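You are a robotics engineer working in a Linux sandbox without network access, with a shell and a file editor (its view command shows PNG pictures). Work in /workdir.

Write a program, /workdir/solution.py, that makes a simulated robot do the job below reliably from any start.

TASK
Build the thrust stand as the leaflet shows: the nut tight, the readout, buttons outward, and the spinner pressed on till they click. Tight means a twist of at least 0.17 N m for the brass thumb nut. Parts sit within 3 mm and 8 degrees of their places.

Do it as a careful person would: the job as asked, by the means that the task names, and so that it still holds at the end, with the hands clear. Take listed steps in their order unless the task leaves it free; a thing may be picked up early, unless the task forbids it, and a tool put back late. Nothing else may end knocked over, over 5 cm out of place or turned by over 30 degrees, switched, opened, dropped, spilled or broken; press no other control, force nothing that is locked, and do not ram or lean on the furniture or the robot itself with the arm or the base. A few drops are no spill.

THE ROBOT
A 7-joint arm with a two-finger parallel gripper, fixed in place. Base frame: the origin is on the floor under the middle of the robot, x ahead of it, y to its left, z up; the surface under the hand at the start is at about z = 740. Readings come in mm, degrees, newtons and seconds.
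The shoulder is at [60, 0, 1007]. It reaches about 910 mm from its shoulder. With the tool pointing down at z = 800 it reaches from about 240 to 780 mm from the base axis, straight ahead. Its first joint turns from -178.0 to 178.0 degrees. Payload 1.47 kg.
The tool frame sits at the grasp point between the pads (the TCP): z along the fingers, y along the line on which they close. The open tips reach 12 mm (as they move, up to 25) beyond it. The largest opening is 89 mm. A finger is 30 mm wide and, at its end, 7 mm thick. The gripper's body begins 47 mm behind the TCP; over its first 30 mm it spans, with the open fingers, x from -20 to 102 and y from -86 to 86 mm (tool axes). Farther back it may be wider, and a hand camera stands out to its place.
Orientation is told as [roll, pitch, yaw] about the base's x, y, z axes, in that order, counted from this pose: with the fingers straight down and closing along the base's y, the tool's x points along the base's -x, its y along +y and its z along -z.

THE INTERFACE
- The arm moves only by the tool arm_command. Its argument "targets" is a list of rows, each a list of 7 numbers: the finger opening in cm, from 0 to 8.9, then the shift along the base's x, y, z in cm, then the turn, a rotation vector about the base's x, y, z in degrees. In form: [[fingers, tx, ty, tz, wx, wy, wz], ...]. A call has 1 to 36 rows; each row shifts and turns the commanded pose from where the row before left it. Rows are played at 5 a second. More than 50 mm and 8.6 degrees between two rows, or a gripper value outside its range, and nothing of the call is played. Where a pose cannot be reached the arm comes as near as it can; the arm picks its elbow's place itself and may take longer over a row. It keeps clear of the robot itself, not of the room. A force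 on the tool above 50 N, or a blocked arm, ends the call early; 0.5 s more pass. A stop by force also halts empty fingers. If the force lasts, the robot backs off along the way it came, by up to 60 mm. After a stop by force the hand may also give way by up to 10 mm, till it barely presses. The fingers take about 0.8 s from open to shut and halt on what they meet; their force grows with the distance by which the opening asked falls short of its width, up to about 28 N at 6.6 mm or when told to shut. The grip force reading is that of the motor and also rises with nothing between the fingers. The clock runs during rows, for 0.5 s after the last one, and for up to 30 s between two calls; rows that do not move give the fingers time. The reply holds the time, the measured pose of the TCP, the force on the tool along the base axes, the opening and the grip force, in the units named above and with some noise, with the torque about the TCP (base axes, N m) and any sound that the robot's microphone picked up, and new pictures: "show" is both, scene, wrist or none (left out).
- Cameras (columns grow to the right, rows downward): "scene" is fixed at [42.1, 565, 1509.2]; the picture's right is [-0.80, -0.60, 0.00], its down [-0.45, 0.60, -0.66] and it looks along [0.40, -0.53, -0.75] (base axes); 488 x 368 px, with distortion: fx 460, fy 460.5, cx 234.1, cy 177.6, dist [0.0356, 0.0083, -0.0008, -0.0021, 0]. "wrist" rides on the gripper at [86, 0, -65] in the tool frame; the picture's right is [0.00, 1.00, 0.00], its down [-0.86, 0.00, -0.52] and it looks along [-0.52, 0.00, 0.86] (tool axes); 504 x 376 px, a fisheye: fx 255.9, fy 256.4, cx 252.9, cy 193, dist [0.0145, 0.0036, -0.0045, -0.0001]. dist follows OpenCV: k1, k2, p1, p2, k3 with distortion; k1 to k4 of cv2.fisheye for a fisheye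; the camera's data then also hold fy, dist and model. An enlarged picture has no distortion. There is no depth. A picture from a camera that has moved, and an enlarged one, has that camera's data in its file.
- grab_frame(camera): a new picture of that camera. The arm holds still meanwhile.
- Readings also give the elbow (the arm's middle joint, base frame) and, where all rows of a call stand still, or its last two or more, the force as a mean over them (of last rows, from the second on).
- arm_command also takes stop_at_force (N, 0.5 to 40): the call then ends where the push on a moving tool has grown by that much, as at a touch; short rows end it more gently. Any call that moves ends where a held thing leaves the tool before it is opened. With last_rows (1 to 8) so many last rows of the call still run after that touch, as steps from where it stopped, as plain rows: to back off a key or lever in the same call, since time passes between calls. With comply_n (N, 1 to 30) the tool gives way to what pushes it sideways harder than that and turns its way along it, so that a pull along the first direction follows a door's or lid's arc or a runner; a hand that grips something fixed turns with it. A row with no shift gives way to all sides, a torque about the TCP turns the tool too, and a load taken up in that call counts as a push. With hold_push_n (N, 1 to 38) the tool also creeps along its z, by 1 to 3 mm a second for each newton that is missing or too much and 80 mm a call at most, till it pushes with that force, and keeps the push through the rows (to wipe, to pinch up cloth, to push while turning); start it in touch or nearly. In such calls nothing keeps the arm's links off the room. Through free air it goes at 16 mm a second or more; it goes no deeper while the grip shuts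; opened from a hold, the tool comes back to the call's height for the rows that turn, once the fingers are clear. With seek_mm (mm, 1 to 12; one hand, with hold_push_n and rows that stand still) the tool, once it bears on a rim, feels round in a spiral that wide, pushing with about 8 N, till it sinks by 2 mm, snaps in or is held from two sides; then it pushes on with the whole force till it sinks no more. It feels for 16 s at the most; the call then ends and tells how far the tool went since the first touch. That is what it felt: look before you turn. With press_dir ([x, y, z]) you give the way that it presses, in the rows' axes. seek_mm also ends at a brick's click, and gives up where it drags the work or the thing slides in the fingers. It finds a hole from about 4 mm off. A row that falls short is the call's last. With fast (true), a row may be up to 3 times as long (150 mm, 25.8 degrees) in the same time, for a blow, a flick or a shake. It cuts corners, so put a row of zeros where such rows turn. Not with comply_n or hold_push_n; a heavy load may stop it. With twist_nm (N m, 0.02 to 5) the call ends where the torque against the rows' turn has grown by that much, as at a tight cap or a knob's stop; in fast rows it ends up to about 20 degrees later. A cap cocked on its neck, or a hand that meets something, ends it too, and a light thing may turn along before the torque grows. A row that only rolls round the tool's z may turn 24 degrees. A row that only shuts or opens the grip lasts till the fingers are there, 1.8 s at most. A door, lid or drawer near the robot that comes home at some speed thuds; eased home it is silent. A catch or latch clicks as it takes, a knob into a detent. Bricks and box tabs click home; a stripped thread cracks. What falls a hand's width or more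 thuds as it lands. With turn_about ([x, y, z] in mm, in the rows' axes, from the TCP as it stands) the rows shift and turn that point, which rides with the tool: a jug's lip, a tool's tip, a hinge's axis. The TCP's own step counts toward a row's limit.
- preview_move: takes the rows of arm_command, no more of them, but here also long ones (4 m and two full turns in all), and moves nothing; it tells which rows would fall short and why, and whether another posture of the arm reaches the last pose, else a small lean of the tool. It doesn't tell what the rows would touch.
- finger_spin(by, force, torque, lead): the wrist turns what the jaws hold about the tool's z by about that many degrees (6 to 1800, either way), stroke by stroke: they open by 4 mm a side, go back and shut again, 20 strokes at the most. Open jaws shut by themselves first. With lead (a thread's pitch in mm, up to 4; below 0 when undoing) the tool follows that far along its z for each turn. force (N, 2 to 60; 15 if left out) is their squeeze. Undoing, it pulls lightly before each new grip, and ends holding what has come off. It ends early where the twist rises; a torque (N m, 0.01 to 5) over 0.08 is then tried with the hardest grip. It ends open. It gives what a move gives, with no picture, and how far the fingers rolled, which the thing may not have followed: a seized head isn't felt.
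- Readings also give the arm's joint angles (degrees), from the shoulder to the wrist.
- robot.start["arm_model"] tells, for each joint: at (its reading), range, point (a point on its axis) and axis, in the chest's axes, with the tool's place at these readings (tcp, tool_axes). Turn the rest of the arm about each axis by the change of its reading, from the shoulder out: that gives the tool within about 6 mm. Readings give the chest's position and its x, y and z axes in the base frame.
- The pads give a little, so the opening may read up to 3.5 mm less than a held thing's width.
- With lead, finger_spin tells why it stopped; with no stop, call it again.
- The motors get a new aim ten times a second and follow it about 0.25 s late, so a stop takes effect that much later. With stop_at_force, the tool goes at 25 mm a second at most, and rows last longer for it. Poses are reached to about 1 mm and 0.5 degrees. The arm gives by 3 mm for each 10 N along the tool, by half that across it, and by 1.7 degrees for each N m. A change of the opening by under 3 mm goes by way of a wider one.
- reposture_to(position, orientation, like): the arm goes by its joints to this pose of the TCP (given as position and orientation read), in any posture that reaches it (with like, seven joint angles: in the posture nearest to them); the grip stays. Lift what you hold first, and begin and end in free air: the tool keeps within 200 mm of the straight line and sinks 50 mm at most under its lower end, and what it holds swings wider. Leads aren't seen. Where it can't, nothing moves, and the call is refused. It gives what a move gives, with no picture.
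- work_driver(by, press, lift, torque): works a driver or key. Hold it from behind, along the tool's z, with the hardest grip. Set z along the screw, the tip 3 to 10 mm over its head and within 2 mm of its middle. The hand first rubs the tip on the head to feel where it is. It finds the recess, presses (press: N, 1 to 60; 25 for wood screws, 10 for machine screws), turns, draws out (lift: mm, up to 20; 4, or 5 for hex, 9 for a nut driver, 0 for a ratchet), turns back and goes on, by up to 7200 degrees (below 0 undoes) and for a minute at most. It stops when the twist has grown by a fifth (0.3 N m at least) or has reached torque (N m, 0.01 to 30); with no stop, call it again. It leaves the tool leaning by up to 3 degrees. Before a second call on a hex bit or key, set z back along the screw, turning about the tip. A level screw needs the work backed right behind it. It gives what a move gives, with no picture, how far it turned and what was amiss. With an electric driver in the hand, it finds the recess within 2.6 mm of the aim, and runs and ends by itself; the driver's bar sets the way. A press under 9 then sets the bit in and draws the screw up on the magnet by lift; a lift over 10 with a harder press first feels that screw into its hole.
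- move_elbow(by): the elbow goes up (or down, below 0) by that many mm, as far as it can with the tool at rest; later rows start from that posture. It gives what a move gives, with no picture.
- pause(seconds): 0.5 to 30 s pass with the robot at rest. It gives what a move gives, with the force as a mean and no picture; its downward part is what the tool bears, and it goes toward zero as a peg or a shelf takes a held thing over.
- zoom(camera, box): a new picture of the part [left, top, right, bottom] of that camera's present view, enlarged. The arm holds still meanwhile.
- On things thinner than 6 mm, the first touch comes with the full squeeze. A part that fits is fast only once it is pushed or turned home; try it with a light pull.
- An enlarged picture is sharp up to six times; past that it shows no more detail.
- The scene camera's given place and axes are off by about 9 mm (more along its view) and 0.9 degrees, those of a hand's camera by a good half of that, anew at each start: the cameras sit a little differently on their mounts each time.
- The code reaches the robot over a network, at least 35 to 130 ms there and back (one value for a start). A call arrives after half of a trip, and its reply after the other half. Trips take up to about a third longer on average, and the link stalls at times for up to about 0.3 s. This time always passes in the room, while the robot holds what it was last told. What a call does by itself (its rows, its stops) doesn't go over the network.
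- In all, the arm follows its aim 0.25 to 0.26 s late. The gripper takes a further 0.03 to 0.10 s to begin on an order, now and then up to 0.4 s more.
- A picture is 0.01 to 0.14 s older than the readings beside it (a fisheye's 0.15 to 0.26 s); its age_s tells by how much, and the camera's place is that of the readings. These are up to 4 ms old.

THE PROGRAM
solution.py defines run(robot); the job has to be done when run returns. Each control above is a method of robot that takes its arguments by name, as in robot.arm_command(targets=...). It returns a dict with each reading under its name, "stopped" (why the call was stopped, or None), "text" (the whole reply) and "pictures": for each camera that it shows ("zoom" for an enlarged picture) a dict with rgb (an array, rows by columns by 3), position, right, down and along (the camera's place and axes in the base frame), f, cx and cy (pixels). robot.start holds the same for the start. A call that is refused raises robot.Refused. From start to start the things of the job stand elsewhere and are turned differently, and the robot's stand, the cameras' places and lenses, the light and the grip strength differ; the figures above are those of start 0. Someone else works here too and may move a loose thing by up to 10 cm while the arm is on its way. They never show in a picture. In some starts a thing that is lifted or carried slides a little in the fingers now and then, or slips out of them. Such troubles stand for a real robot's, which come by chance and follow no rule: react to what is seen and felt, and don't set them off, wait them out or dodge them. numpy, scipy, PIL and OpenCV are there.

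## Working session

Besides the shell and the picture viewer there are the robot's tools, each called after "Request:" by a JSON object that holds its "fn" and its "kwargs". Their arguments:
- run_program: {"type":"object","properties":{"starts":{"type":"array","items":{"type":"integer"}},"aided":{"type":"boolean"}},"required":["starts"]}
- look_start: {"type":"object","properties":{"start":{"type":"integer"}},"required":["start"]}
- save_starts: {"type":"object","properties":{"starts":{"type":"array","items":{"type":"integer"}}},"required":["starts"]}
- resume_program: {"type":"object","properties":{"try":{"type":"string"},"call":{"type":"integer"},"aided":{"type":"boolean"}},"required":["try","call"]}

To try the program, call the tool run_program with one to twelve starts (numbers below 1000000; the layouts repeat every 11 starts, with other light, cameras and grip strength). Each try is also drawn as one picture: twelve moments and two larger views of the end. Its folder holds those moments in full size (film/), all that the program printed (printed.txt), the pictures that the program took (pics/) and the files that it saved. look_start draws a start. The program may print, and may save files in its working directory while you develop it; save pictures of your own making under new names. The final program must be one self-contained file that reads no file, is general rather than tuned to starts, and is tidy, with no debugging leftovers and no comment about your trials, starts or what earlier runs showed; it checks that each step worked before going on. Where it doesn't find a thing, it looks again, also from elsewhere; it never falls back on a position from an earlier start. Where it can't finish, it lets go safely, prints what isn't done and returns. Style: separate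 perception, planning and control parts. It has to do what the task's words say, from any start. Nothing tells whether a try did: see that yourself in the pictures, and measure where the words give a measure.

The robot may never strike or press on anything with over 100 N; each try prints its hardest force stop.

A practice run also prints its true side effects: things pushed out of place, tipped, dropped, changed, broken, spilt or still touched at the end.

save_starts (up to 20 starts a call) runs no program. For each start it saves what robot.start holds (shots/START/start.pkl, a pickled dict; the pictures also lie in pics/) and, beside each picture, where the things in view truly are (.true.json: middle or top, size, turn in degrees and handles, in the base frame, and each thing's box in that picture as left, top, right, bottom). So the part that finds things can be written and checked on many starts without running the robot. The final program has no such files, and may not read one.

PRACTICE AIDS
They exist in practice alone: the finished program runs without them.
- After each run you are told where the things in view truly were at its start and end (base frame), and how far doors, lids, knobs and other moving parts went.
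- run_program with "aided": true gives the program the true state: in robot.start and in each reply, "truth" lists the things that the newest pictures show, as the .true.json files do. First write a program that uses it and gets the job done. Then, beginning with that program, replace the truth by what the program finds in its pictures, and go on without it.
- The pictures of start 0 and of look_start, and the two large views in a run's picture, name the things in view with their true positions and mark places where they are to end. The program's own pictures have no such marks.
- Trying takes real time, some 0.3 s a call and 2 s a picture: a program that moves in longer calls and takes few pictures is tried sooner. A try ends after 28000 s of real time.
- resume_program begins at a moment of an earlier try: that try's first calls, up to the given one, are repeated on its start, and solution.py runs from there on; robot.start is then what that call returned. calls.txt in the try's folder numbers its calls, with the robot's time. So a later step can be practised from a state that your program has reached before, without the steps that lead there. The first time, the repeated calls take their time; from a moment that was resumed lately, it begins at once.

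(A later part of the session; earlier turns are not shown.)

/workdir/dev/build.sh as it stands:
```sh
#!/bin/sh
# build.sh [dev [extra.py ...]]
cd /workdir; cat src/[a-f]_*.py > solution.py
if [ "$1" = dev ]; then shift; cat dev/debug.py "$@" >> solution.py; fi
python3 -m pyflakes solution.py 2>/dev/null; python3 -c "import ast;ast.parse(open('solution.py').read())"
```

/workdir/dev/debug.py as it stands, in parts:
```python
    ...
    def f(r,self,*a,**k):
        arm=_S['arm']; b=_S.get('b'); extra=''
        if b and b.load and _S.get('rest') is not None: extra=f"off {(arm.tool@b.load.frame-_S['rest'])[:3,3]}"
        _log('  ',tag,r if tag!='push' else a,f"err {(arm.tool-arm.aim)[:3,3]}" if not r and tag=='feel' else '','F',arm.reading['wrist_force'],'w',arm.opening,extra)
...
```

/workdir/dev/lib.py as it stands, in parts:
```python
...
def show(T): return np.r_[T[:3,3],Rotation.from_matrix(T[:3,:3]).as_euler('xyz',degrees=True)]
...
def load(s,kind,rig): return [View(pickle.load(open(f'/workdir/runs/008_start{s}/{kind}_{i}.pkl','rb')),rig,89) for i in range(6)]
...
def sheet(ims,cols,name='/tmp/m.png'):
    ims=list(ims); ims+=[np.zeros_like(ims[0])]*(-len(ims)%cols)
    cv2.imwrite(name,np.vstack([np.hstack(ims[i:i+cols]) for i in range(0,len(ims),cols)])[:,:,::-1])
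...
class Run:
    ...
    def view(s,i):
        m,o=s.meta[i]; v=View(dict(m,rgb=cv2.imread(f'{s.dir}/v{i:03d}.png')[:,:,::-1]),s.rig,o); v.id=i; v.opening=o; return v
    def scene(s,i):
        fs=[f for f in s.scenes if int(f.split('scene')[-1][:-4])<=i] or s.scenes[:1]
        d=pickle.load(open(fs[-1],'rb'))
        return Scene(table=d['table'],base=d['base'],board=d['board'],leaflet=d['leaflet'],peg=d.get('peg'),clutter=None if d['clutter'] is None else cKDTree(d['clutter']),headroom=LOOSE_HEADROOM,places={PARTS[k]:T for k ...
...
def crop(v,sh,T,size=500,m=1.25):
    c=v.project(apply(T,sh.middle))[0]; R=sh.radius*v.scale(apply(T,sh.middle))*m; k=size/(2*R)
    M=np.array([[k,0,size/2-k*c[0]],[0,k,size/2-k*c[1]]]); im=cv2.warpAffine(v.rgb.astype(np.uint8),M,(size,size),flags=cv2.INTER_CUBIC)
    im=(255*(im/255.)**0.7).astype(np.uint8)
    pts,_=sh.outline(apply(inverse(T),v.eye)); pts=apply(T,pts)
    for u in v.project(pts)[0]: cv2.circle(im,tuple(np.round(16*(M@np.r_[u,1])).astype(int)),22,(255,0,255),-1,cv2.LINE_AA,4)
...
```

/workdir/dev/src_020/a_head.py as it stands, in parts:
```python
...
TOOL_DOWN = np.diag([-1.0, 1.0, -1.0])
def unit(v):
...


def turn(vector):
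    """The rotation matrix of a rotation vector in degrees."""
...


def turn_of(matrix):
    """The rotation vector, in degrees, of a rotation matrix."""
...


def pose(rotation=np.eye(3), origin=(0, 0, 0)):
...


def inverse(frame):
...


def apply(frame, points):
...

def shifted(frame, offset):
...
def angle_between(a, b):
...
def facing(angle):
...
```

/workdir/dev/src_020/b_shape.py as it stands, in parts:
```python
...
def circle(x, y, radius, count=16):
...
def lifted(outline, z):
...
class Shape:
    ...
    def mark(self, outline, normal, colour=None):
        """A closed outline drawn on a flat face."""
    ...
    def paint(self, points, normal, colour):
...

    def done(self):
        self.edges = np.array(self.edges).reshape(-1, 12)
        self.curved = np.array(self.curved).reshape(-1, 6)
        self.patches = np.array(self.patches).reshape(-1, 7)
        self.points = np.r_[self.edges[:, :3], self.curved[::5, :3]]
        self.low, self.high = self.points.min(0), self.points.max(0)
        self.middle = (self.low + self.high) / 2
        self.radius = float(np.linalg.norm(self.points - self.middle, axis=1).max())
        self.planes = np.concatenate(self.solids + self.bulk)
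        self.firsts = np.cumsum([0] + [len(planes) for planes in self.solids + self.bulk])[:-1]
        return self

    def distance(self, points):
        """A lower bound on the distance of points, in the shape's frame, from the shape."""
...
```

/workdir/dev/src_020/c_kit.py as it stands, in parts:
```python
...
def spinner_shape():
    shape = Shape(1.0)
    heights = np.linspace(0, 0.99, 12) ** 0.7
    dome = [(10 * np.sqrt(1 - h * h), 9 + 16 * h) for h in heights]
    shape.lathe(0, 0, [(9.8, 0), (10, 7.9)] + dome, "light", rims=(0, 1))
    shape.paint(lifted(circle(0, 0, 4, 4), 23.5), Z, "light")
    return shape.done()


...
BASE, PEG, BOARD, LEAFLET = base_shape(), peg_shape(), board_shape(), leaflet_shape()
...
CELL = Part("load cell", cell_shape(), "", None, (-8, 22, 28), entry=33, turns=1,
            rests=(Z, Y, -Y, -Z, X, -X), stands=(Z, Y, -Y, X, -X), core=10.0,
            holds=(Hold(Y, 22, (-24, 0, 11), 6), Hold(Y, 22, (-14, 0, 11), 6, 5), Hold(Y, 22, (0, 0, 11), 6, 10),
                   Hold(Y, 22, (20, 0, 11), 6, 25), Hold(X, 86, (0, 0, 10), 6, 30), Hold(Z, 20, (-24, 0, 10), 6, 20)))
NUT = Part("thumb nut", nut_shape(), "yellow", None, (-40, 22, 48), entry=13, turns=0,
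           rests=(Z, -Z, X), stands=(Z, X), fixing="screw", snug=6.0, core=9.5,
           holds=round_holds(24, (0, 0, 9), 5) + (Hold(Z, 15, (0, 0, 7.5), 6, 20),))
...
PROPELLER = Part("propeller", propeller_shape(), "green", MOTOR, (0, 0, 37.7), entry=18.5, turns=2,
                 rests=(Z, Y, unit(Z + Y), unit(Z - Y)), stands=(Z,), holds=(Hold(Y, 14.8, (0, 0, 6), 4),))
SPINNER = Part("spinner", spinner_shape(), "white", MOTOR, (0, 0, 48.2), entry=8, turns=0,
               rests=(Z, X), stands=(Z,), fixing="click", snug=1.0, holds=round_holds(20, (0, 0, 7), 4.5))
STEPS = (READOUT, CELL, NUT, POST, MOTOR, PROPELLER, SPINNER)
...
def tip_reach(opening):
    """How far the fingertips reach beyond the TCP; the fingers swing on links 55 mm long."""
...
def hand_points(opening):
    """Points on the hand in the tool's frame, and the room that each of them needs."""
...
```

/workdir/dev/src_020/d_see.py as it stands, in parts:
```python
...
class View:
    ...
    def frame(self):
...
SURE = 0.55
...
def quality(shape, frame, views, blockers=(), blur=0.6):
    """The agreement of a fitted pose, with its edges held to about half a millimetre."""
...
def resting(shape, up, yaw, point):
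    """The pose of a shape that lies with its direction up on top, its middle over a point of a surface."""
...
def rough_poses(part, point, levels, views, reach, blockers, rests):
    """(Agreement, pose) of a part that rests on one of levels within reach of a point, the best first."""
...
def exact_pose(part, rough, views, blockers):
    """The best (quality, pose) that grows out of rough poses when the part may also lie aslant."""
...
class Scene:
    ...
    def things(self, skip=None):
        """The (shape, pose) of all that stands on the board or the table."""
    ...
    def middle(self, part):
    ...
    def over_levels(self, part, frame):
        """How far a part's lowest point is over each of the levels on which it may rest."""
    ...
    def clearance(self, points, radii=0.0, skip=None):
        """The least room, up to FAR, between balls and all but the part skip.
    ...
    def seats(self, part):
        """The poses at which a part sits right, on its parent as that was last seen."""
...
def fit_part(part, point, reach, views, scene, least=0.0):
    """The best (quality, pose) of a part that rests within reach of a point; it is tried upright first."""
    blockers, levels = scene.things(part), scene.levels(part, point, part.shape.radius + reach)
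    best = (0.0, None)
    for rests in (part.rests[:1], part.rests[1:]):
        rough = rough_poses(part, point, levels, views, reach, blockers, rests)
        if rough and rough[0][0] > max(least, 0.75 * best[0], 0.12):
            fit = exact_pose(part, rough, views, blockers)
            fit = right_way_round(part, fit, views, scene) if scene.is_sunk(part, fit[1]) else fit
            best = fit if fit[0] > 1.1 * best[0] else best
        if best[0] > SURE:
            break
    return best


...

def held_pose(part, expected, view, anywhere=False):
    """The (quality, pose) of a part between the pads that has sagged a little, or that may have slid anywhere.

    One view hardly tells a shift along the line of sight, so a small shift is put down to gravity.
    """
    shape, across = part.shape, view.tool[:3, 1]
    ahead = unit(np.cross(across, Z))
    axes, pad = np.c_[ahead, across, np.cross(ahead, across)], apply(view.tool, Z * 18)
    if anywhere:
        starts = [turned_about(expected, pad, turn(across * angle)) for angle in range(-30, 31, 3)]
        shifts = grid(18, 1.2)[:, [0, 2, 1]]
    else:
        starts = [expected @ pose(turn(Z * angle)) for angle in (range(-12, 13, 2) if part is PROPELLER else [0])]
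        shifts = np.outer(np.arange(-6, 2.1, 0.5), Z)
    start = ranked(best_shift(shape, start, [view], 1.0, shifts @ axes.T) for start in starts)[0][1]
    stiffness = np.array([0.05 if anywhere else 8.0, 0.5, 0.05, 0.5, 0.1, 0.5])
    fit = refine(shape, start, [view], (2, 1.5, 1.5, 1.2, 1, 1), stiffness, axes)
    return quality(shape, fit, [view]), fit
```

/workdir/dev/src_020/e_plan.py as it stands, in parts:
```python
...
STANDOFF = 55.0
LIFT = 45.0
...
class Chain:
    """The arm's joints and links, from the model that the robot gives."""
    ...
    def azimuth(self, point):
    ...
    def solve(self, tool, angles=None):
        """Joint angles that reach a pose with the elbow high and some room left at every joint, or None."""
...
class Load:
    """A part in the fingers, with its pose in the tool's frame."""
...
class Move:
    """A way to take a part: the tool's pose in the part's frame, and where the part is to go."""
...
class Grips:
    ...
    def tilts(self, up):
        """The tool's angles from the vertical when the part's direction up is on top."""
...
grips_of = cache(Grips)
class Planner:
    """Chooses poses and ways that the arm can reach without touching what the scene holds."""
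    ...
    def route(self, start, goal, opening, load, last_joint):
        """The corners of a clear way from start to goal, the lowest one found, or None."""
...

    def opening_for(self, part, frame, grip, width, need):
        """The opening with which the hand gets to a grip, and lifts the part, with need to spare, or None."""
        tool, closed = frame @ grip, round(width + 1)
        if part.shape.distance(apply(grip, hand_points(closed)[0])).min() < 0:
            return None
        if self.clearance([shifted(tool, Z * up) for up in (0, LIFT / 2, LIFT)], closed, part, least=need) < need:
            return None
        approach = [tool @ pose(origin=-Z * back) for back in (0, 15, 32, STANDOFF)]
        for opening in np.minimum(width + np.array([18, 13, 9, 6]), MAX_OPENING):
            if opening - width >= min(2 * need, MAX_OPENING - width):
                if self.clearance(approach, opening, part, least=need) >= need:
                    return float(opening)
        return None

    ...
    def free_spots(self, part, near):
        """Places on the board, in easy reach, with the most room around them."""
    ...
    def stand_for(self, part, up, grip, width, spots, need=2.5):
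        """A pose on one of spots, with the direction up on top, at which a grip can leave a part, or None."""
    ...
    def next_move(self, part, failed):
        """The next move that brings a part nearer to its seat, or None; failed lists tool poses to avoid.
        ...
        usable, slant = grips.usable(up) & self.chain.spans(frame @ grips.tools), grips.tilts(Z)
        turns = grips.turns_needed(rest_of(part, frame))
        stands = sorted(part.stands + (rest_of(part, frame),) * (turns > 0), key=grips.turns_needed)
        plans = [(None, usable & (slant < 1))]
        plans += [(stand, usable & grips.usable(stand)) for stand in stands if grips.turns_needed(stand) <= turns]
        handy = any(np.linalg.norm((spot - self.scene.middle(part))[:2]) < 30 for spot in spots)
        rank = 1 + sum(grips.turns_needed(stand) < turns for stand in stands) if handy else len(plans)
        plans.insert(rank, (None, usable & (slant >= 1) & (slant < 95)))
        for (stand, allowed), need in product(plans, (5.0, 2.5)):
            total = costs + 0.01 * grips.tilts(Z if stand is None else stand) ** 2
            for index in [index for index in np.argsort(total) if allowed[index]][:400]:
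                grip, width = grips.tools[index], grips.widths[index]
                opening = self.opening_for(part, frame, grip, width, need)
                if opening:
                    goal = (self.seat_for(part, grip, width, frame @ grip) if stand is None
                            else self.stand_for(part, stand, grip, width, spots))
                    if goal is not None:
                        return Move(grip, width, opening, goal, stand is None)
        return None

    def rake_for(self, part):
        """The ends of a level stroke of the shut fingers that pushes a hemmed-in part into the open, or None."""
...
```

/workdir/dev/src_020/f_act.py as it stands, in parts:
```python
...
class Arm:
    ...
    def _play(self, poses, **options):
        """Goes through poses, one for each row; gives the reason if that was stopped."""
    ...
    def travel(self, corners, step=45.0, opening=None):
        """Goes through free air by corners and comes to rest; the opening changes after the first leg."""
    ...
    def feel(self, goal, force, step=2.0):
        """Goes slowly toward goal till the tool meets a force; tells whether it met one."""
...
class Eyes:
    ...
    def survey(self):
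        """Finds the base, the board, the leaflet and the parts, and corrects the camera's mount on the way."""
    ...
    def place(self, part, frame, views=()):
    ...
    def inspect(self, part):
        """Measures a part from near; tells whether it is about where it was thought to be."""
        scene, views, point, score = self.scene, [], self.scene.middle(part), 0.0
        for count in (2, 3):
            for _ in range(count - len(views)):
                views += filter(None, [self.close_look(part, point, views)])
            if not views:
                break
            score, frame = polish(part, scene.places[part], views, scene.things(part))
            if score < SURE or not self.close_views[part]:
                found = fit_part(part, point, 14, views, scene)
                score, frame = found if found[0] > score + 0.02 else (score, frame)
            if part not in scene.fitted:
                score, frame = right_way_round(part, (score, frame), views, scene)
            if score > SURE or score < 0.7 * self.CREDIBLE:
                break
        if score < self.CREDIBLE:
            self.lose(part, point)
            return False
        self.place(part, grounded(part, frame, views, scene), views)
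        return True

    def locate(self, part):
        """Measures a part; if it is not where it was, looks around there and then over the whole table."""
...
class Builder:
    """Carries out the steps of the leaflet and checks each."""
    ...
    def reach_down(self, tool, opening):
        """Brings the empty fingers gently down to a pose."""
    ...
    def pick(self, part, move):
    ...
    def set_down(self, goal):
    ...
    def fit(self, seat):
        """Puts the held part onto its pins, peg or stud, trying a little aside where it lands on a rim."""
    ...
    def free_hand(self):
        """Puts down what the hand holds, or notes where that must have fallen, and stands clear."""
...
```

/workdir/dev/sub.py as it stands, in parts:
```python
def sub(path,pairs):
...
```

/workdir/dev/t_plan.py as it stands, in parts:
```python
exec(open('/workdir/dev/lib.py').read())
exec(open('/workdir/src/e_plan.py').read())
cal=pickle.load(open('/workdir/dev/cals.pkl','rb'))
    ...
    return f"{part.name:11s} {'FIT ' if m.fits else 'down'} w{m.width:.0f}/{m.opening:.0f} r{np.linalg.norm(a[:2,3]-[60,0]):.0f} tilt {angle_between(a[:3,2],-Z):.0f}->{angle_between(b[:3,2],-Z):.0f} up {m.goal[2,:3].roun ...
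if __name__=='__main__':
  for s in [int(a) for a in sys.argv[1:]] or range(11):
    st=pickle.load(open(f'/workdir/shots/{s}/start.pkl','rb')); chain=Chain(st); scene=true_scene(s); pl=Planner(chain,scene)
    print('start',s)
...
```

View /workdir/runs/020_start11/film.png

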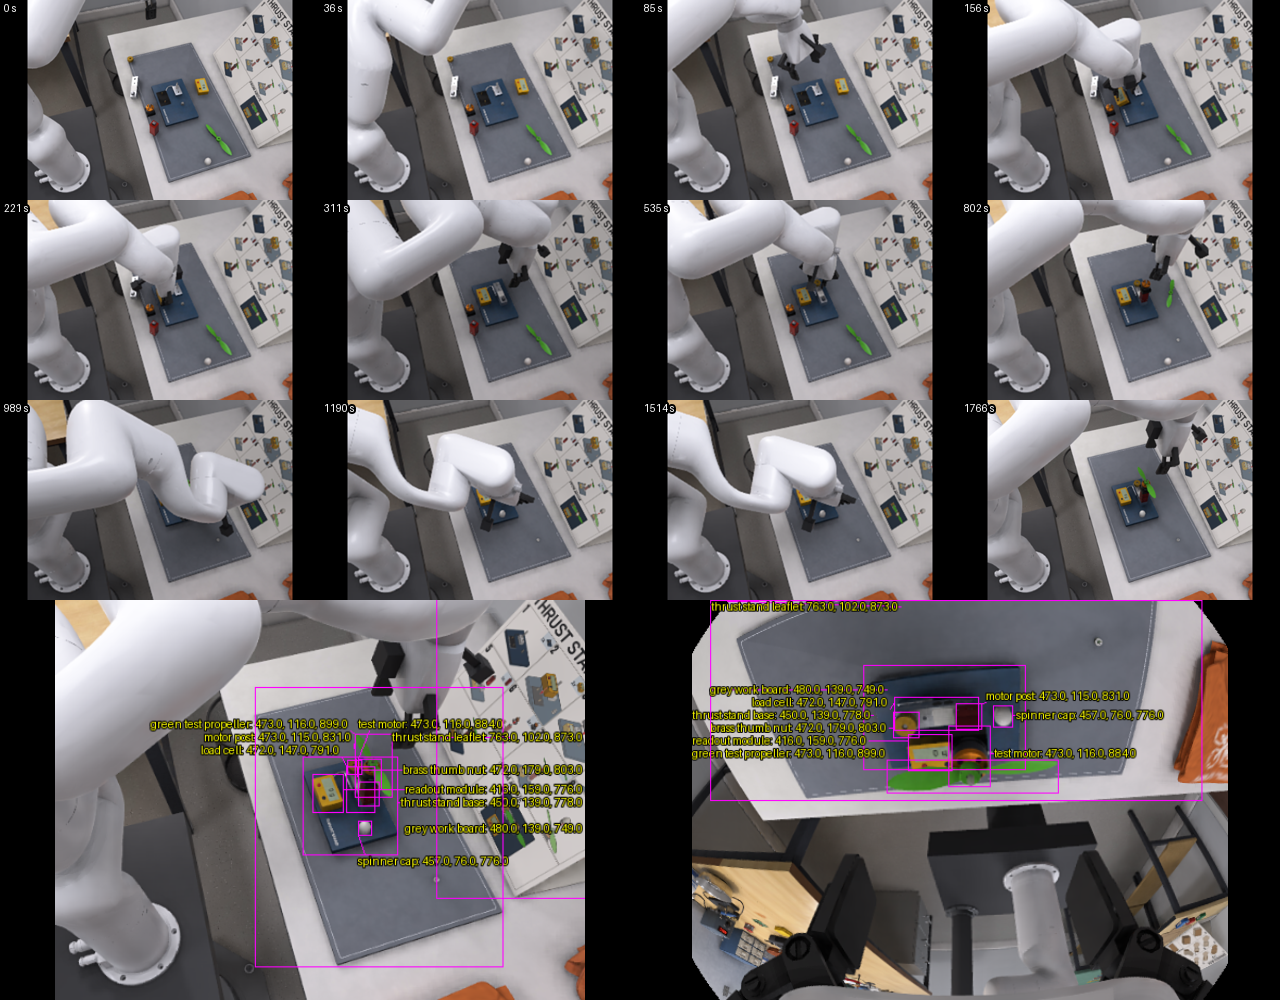

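```bash
cd /workdir
cat > dev/exp_drag.py <<'E'

# ---- dev only: can the shut fingertips drag a part by its top? ----
def run(robot):
    b=Builder(robot); b.eyes.survey(); arm=b.arm; sc=b.scene; pl=b.planner
    def drag(part,spot,way,force,lean=0,swing=180):
        b.eyes.locate(part); T0=sc.places[part]; top=apply(T0,spot); az=arm.chain.azimuth(top)
        R=turn(facing(az+90)*lean)@turn(Z*(az-swing))@TOOL_DOWN
        tool=pose(R,top-R@Z*tip_reach(0)+Z*15*np.sin(np.radians(abs(lean))))
        b.reach_down(shifted(tool,Z*5),0.0)
        t=arm.feel(shifted(tool,-Z*12),2,step=1); p0=arm.tool[:3,3]
        arm._play([shifted(arm.aim,way*s) for s in np.r_[0,0,0,np.linspace(0,40,14),40]],hold_push_n=force,press_dir=[0,0,-1])
        F=arm.reading['wrist_force']; p1=arm.tool[:3,3]
        arm.aim=arm.tool; arm.travel([shifted(arm.aim,Z*STANDOFF)],10)
        b.eyes.place(part,shifted(T0,way*30)); b.eyes.locate(part); T1=sc.places[part]
        print('DRAG',part.name,force,lean,swing,'touch',t,'tool',(p1-p0).round(1),'F',F,'part',(T1-T0)[:3,3].round(1),'turn',turn_of(T1[:3,:3]@T0[:3,:3].T).round())
    def attempt(f,*a):
        try: f(*a)
        except Trouble as t: print('trouble',t); b.free_hand()
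    def relocate():
        b.eyes.locate(PROPELLER); m=pl.next_move(PROPELLER,[]) if False else None
        g=grips_of(PROPELLER); i=int(np.argmin(g.costs+g.tilts(Z)+1e3*np.array([arm.chain.solve(sc.places[PROPELLER]@t) is None if c==0 and k<1 else 1 for t,c,k in zip(g.tools,g.costs,g.tilts(Z))])))
        goal=pl.stand_for(PROPELLER,Z,g.tools[i],14.8,pl.free_spots(PROPELLER,sc.middle(PROPELLER)))
        b.pick(PROPELLER,Move(g.tools[i],14.8,32.8,goal,False)); b.set_down(goal)
    attempt(relocate)
    attempt(drag,PROPELLER,(0,0,10),Y*-1,3)
    attempt(drag,PROPELLER,(0,0,10),Y,6,0,90)
    attempt(drag,NUT,(0,0,15),X,3)
    attempt(drag,NUT,(0,0,15),X,3,30,90)
    attempt(drag,CELL,(0,0,20.8),Y,4)
    attempt(drag,SPINNER,(0,0,25),-X,2)
E
sh dev/build.sh dev dev/exp_drag.py
```

```text
(no output)
```

Request:
{"fn": "run_program", "kwargs": {"starts": [0]}}

```text
start 0: the program ran to its end; ended at 515 s after 306 calls; force stops 1, the hardest at 50 N; side effects: none; picture: runs/021_start0/film.png
truly, at the start (base frame, mm): thrust stand base middle [450.0, 139.0, 778.0], turned -89.0 degrees; load cell middle [329.0, 239.0, 761.0], turned -110.0 degrees; motor post middle [348.0, 49.0, 783.0], turned 127.0 degrees; test motor middle [356.0, 126.0, 776.0], turned -88.0 degrees; green test propeller middle [542.0, -40.0, 757.0], turned -74.0 degrees; brass thumb nut middle [347.0, 376.0, 755.0], turned -140.0 degrees; spinner cap middle [480.0, -99.0, 760.0], turned 123.0 degrees; readout module middle [568.0, 170.0, 758.0], turned -97.0 degrees; grey work board middle [480.0, 139.0, 749.0], turned -89.0 degrees; thrust stand leaflet middle [763.0, 102.0, 873.0], turned -93.0 degrees
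truly, at the end (base frame, mm): thrust stand base middle [450.0, 139.0, 778.0], turned -89.0 degrees; load cell middle [323.0, 252.0, 760.0], turned -108.0 degrees; motor post middle [348.0, 49.0, 783.0], turned 127.0 degrees; test motor middle [356.0, 126.0, 776.0], turned -88.0 degrees; green test propeller middle [498.0, 319.0, 753.0], turned 36.0 degrees; brass thumb nut middle [389.0, 319.0, 755.0], turned -145.0 degrees; spinner cap middle [455.0, -102.0, 756.0], turned 101.0 degrees; readout module middle [568.0, 170.0, 758.0], turned -97.0 degrees; grey work board middle [480.0, 139.0, 749.0], turned -89.0 degrees; folded orange t-shirt middle [453.0, -315.0, 771.0], turned -89.0 degrees; folded orange t-shirt middle [462.0, -322.0, 750.0], turned -91.0 degrees; thrust stand leaflet middle [763.0, 102.0, 873.0], turned -93.0 degrees; orange club t-shirt middle [779.0, -290.0, 775.0]
DRAG propeller 3 0 180 touch True tool [ -0.2 -40.3  -9.6] F [0.1, -0.8, -0.4] part [ 0.   0.3 -0. ] turn [ -0.  -0. 180.]
DRAG propeller 6 0 90 touch True tool [ 0.2 20.1 -1.6] F [0.8, 0.0, 0.3] part [-0.6 -1.2  0. ] turn [-0.  0.  0.]
DRAG thumb nut 3 0 180 touch False tool [39.6  0.  -2.6] F [-3.5, 0.4, 4.2] part [ 42.6 -57.4   0. ] turn [-0.  0. -0.]
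DRAG thumb nut 3 30 90 touch True tool [ 40.5   0.4 -12.2] F [-0.4, 0.1, -0.4] part [-0.2 -0.   0. ] turn [-0.  0. -0.]
DRAG load cell 4 0 180 touch True tool [-0.1 40.6 -0.1] F [-0.4, -2.4, 4.5] part [-6.6 13.7 -0.8] turn [-0.  2.  2.]
DRAG spinner 2 0 180 touch True tool [-40.    0.1  -2.8] F [-0.6, 0.5, 0.7] part [-23.3   0.3  -0.6] turn [ 2. 25.  3.]
```

```bash
cd /workdir; sed 's/  */ /g' runs/021_start0/log.txt | cut -c1-200 | sed -n '14,70p'; head -5 runs/021_start0/calls.txt | cut -c1-200
```

```text
[ 179 126 #81] confirm True [543.2 -39.6 751.4 -0. 0. 105.6] [0.67 0.69 0.72]
[ 182 130 #82] feel False err [ 0.69 0.34 -1.42] F [-0.1, 0.4, 0.8] w 32.1 
[ 184 131 #83] shut 15.1 28.0 [-0.1, -0.2, 0.2] [-28. 22. 23. 125. -15. 35. 80.]
[ 205 142 #89] held 89 0.5 0.21 shift [-0.03 -0.22 -1.78] turn [0.15 0.23 1.63]
[ 213 147 #91] feel True F [-0.6, -0.4, 0.3] w 14.8 
[ 234 161 #101] inspect propeller [ 499. 319.7 747.8 0. 0. -144.2] [0.69 0.65] [97, 101] 
[ 243 172 #105] feel False err [-0.6 -1.03 0.33] F [0.6, -0.9, 0.0] w 0.1 
[ 247 174 #106] feel True F [-0.7, -0.7, 0.2] w 0.1 
[ 275 191 #116] inspect propeller [499. 320. 747.8 -0. 0. 35.4] [0.68 0.52] [112, 116] 
[ 291 204 #124] inspect propeller [499.2 319.8 747.8 -0. -0. 35.4] [0.57 0.69] [120, 124] 
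[ 303 215 #129] feel False err [ 1.63 -0.13 0.14] F [0.4, -0.3, 0.9] w 0.0 
[ 307 217 #130] feel True F [-0.5, 0.5, 1.1] w 0.0 
[ 316 220 #131] note stopped in row 13: the force on the tool passed its limit at 50 N (the readings are from a None [17.2, 33.0, 22.6, 107.2, -18.5, 43.6, -76.1] 0.0 [499.8, 339.3, 780.7]
[ 337 234 #140] inspect propeller FAILED [499.2 349.8 747.8 -0. -0. 35.4] 0.14 [136, 140]
[ 337 234 #140] overlook 4
[ 366 258 #157] sight propeller 0.72 [498.4 318.5 748. 0. 0. 35.8] 145
[ 384 273 #165] inspect propeller [498.6 318.6 747.8 -0. 0. 35.7] [0.68 0.65] [161, 165] 
[ 400 286 #173] inspect thumb nut [347.7 376.1 747.8 0. -0. -0.1] [0.7 0.65] [169, 173] 
[ 410 295 #177] feel False err [-0.62 -0.87 0.59] F [0.1, 1.1, 0.6] w 0.2 
[ 415 299 #178] feel False err [-0.32 -1.77 -0.11] F [-0.5, -0.8, -0.9] w 0.2 
[ 445 316 #188] inspect thumb nut FAILED [377.7 376.1 747.8 0. -0. -0.1] 0.01 [184, 188]
[ 445 316 #188] overlook 4
[ 473 337 #205] sight thumb nut 0.55 [390.6 318.2 747.4 -0. -0. -0.3] 193
[ 488 350 #213] inspect thumb nut [390.3 318.7 747.8 0. 0. -0.3] [0.47 0.7 ] [209, 213] 
[ 501 361 #221] inspect thumb nut [390.5 318.7 747.8 0. -0. -0.2] [0.68 0.45] [217, 221] 
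[ 511 374 #225] feel False err [ 0.17 0.67 -0.5 ] F [0.5, 0.2, 0.8] w 0.0 
[ 516 377 #226] feel True F [-0.7, 0.5, 0.4] w 0.0 
[ 536 395 #236] inspect thumb nut FAILED [420.5 318.7 747.8 0. -0. -0.2] 0.0 [232, 236]
[ 536 395 #236] overlook 4
[ 561 416 #253] sight thumb nut 0.68 [390.1 318.5 747.1 -0. 0. -0.5] 241
[ 574 430 #261] inspect thumb nut [390.3 318.7 747.8 -0. 0. -0.5] [0.71 0.57] [257, 261] 
[ 589 441 #269] inspect load cell [ 333.7 238.9 746.1 13.5 5. -110.1] [0.74 0.67] [265, 269] 
[ 597 452 #273] feel False err [-0.49 -0.93 -0.46] F [0.1, -0.3, 0.0] w 0.1 
[ 599 453 #274] feel True F [-0.1, -0.2, -0.6] w 0.1 
[ 627 471 #284] inspect load cell [ 327.1 252.6 745.3 11.7 3.9 -108.2] [0.66 0.74] [280, 284] 
[ 642 484 #291] inspect spinner [481. -98.5 747.8 -0. -0. 0.5] [0.73 0.73] [288, 291] 
[ 650 495 #295] feel False err [-0.5 0.69 -0.35] F [-0.1, 0.0, -0.1] w 0.0 
[ 652 497 #296] feel True F [-0.1, 0.1, 1.5] w 0.0 
[ 674 514 #306] inspect spinner [457.6 -98.2 747.2 3.5 25.1 4.1] [0.72 0.28] [302, 306] 
1 1.0 s arm_command
2 2.5 s arm_command
3 4.5 s arm_command
4 5.5 s arm_command
5 5.6 s zoom
```

View /workdir/runs/021_start0/film.png

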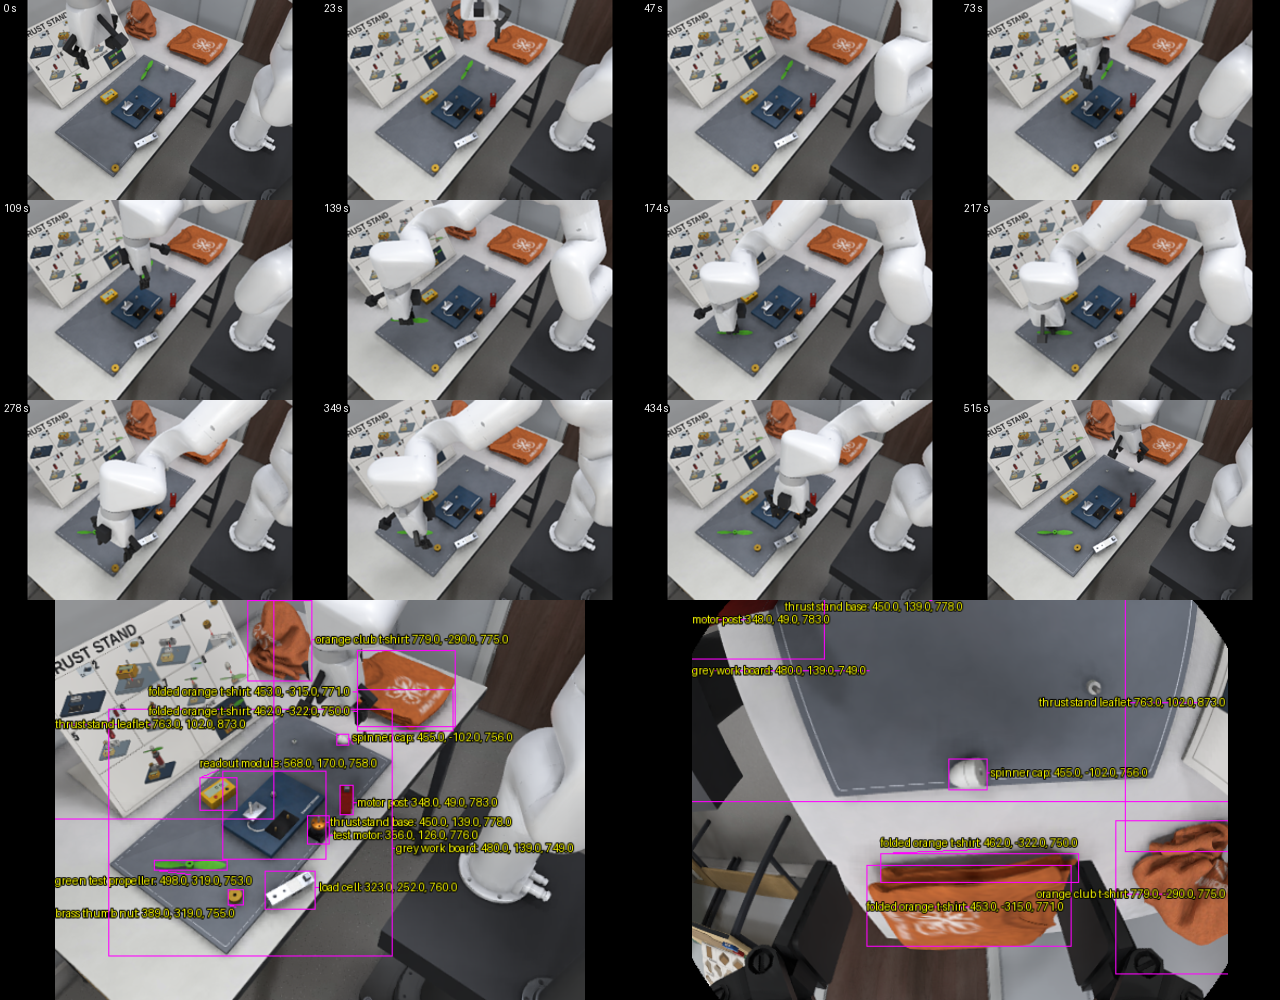

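```bash
cd /workdir
cat > /tmp/t1.py <<'E'
exec(open('/workdir/dev/lib.py').read())
cv2.setNumThreads(1)
R=Run('021_start0'); sc=R.scene(306); vs=[R.view(302),R.view(306)]; T=sc.places[SPINNER]; bl=sc.things(SPINNER); sh=SPINNER.shape
ims=[crop(v,sh,T,400,1.5) for v in vs]
pt=sc.middle(SPINNER)
rough=rough_poses(SPINNER,pt,[747.8],vs,14,bl,(X,))
for s,f in rough[:4]: print(round(s,2),show(f))
q,T2=exact_pose(SPINNER,rough,vs,bl); print(q,show(T2),apply(T2,sh.middle),T2[:3,2],[quality(sh,T2,[v],bl) for v in vs],sc.over_levels(SPINNER,T2), sc.over_levels(SPINNER,T))
ims+=[crop(v,sh,T2,400,1.5) for v in vs]
print(fit_part(SPINNER,pt,14,vs,sc))
sheet(ims,4)
E
OMP_NUM_THREADS=1 python3 /tmp/t1.py
```

```text
0.68 [ 449.9  -104.79  757.8  -150.    -90.      0.  ]
0.66 [ 454.14 -109.63  757.8  -135.    -90.      0.  ]
0.65 [ 470.69 -100.89  757.8     0.    -90.      0.  ]
0.65 [470.26 -97.69 757.8   15.   -90.     0.  ]
0.833176788640126 [ 467.78  -97.55  759.73 -112.76  -46.99  126.61] [ 456.55 -101.54  756.47] [-0.91 -0.32 -0.26] [0.7913350321705502, 0.707254709291064] [np.float64(-0.8889555633541022)] [np.float64(-4.780549752315892)]
(0.8335500420956549, array([[ -0.41,  -0.09,  -0.91, 467.78],
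       [  0.55,   0.77,  -0.32, -97.55],
       [  0.73,  -0.63,  -0.26, 759.73],
       [  0.  ,   0.  ,   0.  ,   1.  ]]))
```

View /tmp/m.png

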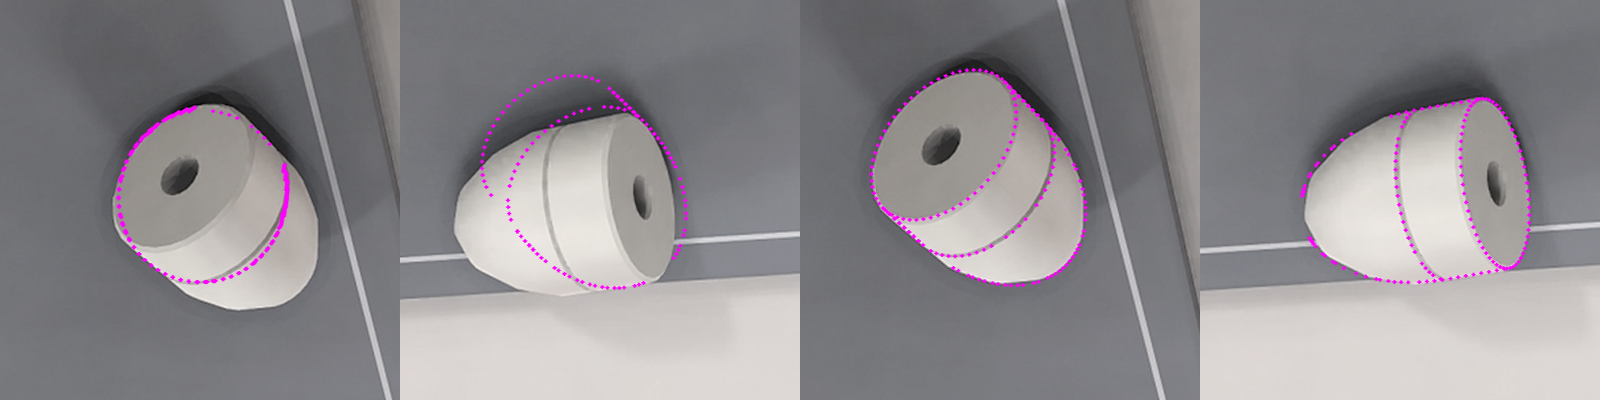

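```bash
cd /workdir; python3 - <<'E'
exec(open('dev/sub.py').read())
sub('src/d_see.py',[
('''            best = fit if fit[0] > 1.1 * best[0] else best
        if best[0] > SURE:
''','''            best = fit if fit[0] > 1.1 * best[0] else best
        if best[0] > SURE and angle_between(best[1][:3, 2], Z) < 1:
'''),
('''    def done(self):''','''    def done(self):''') if False else ('''def held_pose(part, expected, view, anywhere=False):''','''def held_pose(part, expected, view, anywhere=False):'''),
])
sub('src/f_act.py',[
('''            if score < SURE or not self.close_views[part]:
''','''            has_tipped = angle_between(frame[2, :3], scene.places[part][2, :3]) > 5
            if score < SURE or has_tipped or not self.close_views[part]:
'''),
])
sub('src/c_kit.py',[
('''    shape.paint(lifted(circle(0, 0, 4, 4), 23.5), Z, "light")
''','''    shape.paint(lifted(circle(0, 0, 4, 4), 23.5), Z, "light")
    shape.mark(lifted(circle(0, 0, 2.7), 0), -Z)
'''),
])
sub('src/e_plan.py',[
('''        for (stand, allowed), need in product(plans, (5.0, 2.5)):
            total = costs + 0.01 * grips.tilts(Z if stand is None else stand) ** 2
            for index in [index for index in np.argsort(total) if allowed[index]][:400]:
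                grip, width = grips.tools[index], grips.widths[index]
                opening = self.opening_for(part, frame, grip, width, need)
                if opening:
''','''        opening_of = cache(lambda index, need: self.opening_for(part, grips.tools[index], grips.widths[index], need))
        for (stand, allowed), need in product(plans, (5.0, 2.5)):
            order = np.argsort(costs + 0.01 * grips.tilts(Z if stand is None else stand) ** 2)
            for index in order[allowed[order]][:400 if need > 3 else None]:
                grip, width = grips.tools[index], grips.widths[index]
                if opening := opening_of(index, need):
'''),
('''    def opening_for(self, part, frame, grip, width, need):''','''    def opening_for(self, part, grip, width, need):'''),
('''        tool, closed = frame @ grip, round(width + 1)
        if part.shape.distance(apply(grip, hand_points(closed)[0])).min() < 0:
            return None
        if self.clearance([shifted(tool, Z * up) for up in (0, LIFT / 2, LIFT)], closed, part, least=need) < need:
            return None
''','''        tool, closed = self.scene.places[part] @ grip, round(width + 1)
        if (self.clearance([shifted(tool, Z * up) for up in (0, LIFT / 2, LIFT)], closed, part, least=need) < need
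                or part.shape.distance(apply(grip, hand_points(closed)[0])).min() < 0):
            return None
'''),
])
E
cat dev/t_plan.py | head -20; cat > dev/t_drop.py <<'E'
"""How often can a part that has fallen near the stand be got back? args: run, count, part names"""
exec(open('/workdir/dev/lib.py').read()); exec(open('/workdir/src/e_plan.py').read())
cv2.setNumThreads(1)
name=sys.argv[1]; R=Run(name); s=int(name.split('start')[1])%11
chain=Chain(pickle.load(open(f'/workdir/shots/{s}/start.pkl','rb')))
def staged(part):
    sc=R.scene(0); sc.places={}; sc.fitted=[]; sc.peg=None
    for p in STEPS[:STEPS.index(part)]: sc.places[p]=sc.seats(p)[0]; sc.fitted.append(p)
    return sc
LIE={'spinner':(Z,unit((1,0,-.26)),unit((1,0,-.26))),'thumb nut':(Z,-Z,Z,X),'propeller':(Z,),'motor':(Z,X,X),'motor post':(Z,X,X),'load cell':(Z,Y,-Y),'readout':(Z,-Z,Y)}
def sample(part,sc,rng):
    while 1:
        p=apply(sc.base,rng.uniform(-1,1,3)*(125,100,0)); up=LIE[part.name][rng.integers(len(LIE[part.name]))]; yaw=rng.uniform(0,360)
        for h in (0,15.2):
            T=resting(part.shape,np.array(up,float),yaw,p+Z*(h+.1)); loc=apply(inverse(sc.base),p)
            if h and (np.abs(loc[:2])>BASE.high[:2]-3).any(): continue
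            if sc.clearance(apply(T,part.shape.points),skip=part)>-.2: return T,loc,h
def judge(part,sc,pl):
    m=pl.next_move(part,[]); T=sc.places[part]
    high=pose(turn(Z*(chain.azimuth(T[:3,3])-180))@TOOL_DOWN,T[:3,3]*(1,1,0)+Z*1020)
    if m is None:
        st=pl.rake_for(part)
        return ('NONE',None) if st is None else ('rake',st)
    tool=T@m.grip; j=chain.solve(tool)[6]; L=Load(part,inverse(m.grip),m.width)
    if pl.route(high,tool@pose(origin=-Z*STANDOFF),m.opening,None,0) is None: return 'NOWAY-in',m
    if pl.route(shifted(tool,Z*LIFT),shifted(m.goal,Z*(part.entry+20 if m.fits else 30))@m.grip,m.width,L,j) is None: return 'NOWAY-out',m
    return ('fit' if m.fits else 'down'),m
if __name__=='__main__' and len(sys.argv)>3:
  for part in [p for p in STEPS if any(a in p.name.split() [-1] for a in sys.argv[3:])]:
    rng=np.random.default_rng(1); tally=Counter(); t0=time.time()
    for k in range(int(sys.argv[2])):
        sc=staged(part); T,loc,h=sample(part,sc,rng); sc.places[part]=T; t1=time.time()
        r,m=judge(part,sc,Planner(chain,sc)); tally[r]+=1
        if r not in('fit','down'): print('  ',k,part.name,r,loc[:2].round(),'on base' if h else 'board','z',(T[:3,2]@sc.base[:3,:3]).round(1),'x',(T[:3,0]@sc.base[:3,:3]).round(1),'%.0fs'%(time.time()-t1),flush=True)
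    print(part.name,dict(tally),'%.0fs'%(time.time()-t0),flush=True)
E
(OMP_NUM_THREADS=1 timeout 560 python3 dev/t_drop.py 020_start11 40 spinner > /tmp/a.txt 2>&1 &  OMP_NUM_THREADS=1 timeout 560 python3 dev/t_drop.py 020_start11 30 propeller motor nut > /tmp/b.txt 2>&1; wait); cat /tmp/a.txt /tmp/b.txt
```

```text
exec(open('/workdir/dev/lib.py').read())
exec(open('/workdir/src/e_plan.py').read())
cal=pickle.load(open('/workdir/dev/cals.pkl','rb'))
def true_scene(s):
    th=truth(s); corr,base,board,leaf=cal[s]; scene=Scene(base=base,board=board,leaflet=leaf,headroom=LOOSE_HEADROOM)
    for part in STEPS:
        t=th[KEY[part.name]]; up=Z
        if t['tilt']>60: up=X if part is POST else Y
        T=resting(part.shape,up,t['yaw'],(*t['centre'][:2],t['foot_top_z'][0]+(4 if 5<t['tilt']<60 else 0)))
        if up is not Z:
            T=min((resting(part.shape,up,y,(*t['centre'][:2],t['foot_top_z'][0])) for y in range(0,360,5)),key=lambda T:-T[:3,2]@(np.array([-1,-.3,0]) if part is POST else X))
        scene.places[part]=T
    return scene
def describe(pl,part,m):
    T=pl.scene.places[part]; a,b=T@m.grip,m.goal@m.grip
    return f"{part.name:11s} {'FIT ' if m.fits else 'down'} w{m.width:.0f}/{m.opening:.0f} r{np.linalg.norm(a[:2,3]-[60,0]):.0f} tilt {angle_between(a[:3,2],-Z):.0f}->{angle_between(b[:3,2],-Z):.0f} up {m.goal[2,:3].round(0)} q {pl.chain.solve(a).round(0)} -> {pl.chain.solve(b).round(0)}"
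if __name__=='__main__':
  for s in [int(a) for a in sys.argv[1:]] or range(11):
    st=pickle.load(open(f'/workdir/shots/{s}/start.pkl','rb')); chain=Chain(st); scene=true_scene(s); pl=Planner(chain,scene)
    print('start',s)
   0 spinner NOWAY-out [ 3. 90.] board z [ 0.9  0.4 -0.3] x [0.2 0.1 1. ] 4s
   4 spinner NONE [31. 55.] on base z [-0.5 -0.8 -0.3] x [-0.1 -0.2  1. ] 5s
   12 spinner NONE [56. 31.] on base z [-0.7  0.7 -0.3] x [-0.2  0.2  1. ] 4s
   13 spinner NOWAY-out [ 78. -32.] on base z [ 0.9 -0.3 -0.3] x [ 0.2 -0.1  1. ] 2s
   15 spinner NONE [66. 40.] on base z [-0. -0.  1.] x [-0.7 -0.7 -0. ] 9s
   16 spinner NONE [ 57. -27.] on base z [ 0.7  0.6 -0.3] x [0.2 0.2 1. ] 4s
   19 spinner NONE [65. 19.] on base z [ 0.   1.  -0.3] x [0.  0.3 1. ] 5s
   25 spinner NOWAY-in [ 62. -11.] on base z [ 0.1 -1.  -0.3] x [ 0.  -0.3  1. ] 4s
   26 spinner NOWAY-out [-49. 100.] board z [-0.8 -0.6 -0.3] x [-0.2 -0.1  1. ] 4s
   28 spinner NONE [10. 55.] on base z [ 0. -0.  1.] x [ 0.6 -0.8 -0. ] 10s
   35 spinner NONE [ 25. -48.] on base z [ 0.5 -0.8 -0.3] x [ 0.1 -0.2  1. ] 5s
   36 spinner NONE [60. 30.] on base z [-0.  0.  1.] x [-0.2  1.  -0. ] 9s
spinner {'NOWAY-out': 3, 'down': 20, 'fit': 8, 'NONE': 8, 'NOWAY-in': 1} 124s
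   8 thumb nut rake [ 99. -15.] board z [-0.9  0.5  0. ] x [0. 0. 1.] 5s
thumb nut {'down': 17, 'fit': 12, 'rake': 1} 40s
   0 motor rake [ 3. 90.] board z [ 0.9  0.4 -0. ] x [0. 0. 1.] 7s
   15 motor NOWAY-out [-88.  93.] board z [ 1.   0.3 -0. ] x [0. 0. 1.] 3s
   24 motor NOWAY-out [113. -69.] board z [ 0.8 -0.6 -0. ] x [0. 0. 1.] 3s
motor {'rake': 1, 'down': 15, 'fit': 12, 'NOWAY-out': 2} 57s
   0 propeller rake [ 63. -44.] on base z [0. 0. 1.] x [ 0.1  1.  -0. ] 2s
   2 propeller NONE [35. 71.] board z [-0. -0.  1.] x [-1.  -0.1 -0. ] 2s
   4 propeller rake [ 99. -15.] board z [-0.  0.  1.] x [-0.1  1.  -0. ] 2s
   5 propeller NONE [ 38. -14.] on base z [ 0. -0.  1.] x [ 0.7 -0.7 -0. ] 2s
   10 propeller NONE [ 35. -24.] on base z [ 0. -0.  1.] x [ 0. -1. -0.] 2s
   11 propeller NONE [ 62. -11.] on base z [0. 0. 1.] x [ 0.6  0.8 -0. ] 2s
   12 propeller rake [ 71. -50.] on base z [0. 0. 1.] x [ 0.2  1.  -0. ] 2s
   13 propeller NONE [10. 55.] on base z [ 0. -0.  1.] x [ 0.6 -0.8 -0. ] 2s
   16 propeller rake [-12.  91.] board z [0. 0. 1.] x [ 1.   0.3 -0. ] 1s
   17 propeller rake [-60. -47.] on base z [-0.  0.  1.] x [-0.6  0.8 -0. ] 2s
   18 propeller NONE [60. 30.] on base z [-0.  0.  1.] x [-0.2  1.  -0. ] 2s
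   20 propeller rake [ 63. -32.] on base z [-0. -0.  1.] x [-0.7 -0.8 -0. ] 2s
   22 propeller NONE [43. 39.] on base z [-0.  0.  1.] x [-0.1  1.  -0. ] 2s
   24 propeller rake [ 30. -50.] on base z [0. 0. 1.] x [ 0.3  0.9 -0. ] 3s
   25 propeller NONE [37. 17.] on base z [-0.  0.  1.] x [-0.3  0.9 -0. ] 2s
   27 propeller rake [ 76. -47.] on base z [0. 0. 1.] x [ 0.9  0.4 -0. ] 1s
   28 propeller rake [-72.  56.] on base z [0. 0. 1.] x [ 0.5  0.8 -0. ] 1s
propeller {'rake': 9, 'fit': 13, 'NONE': 8} 44s
```

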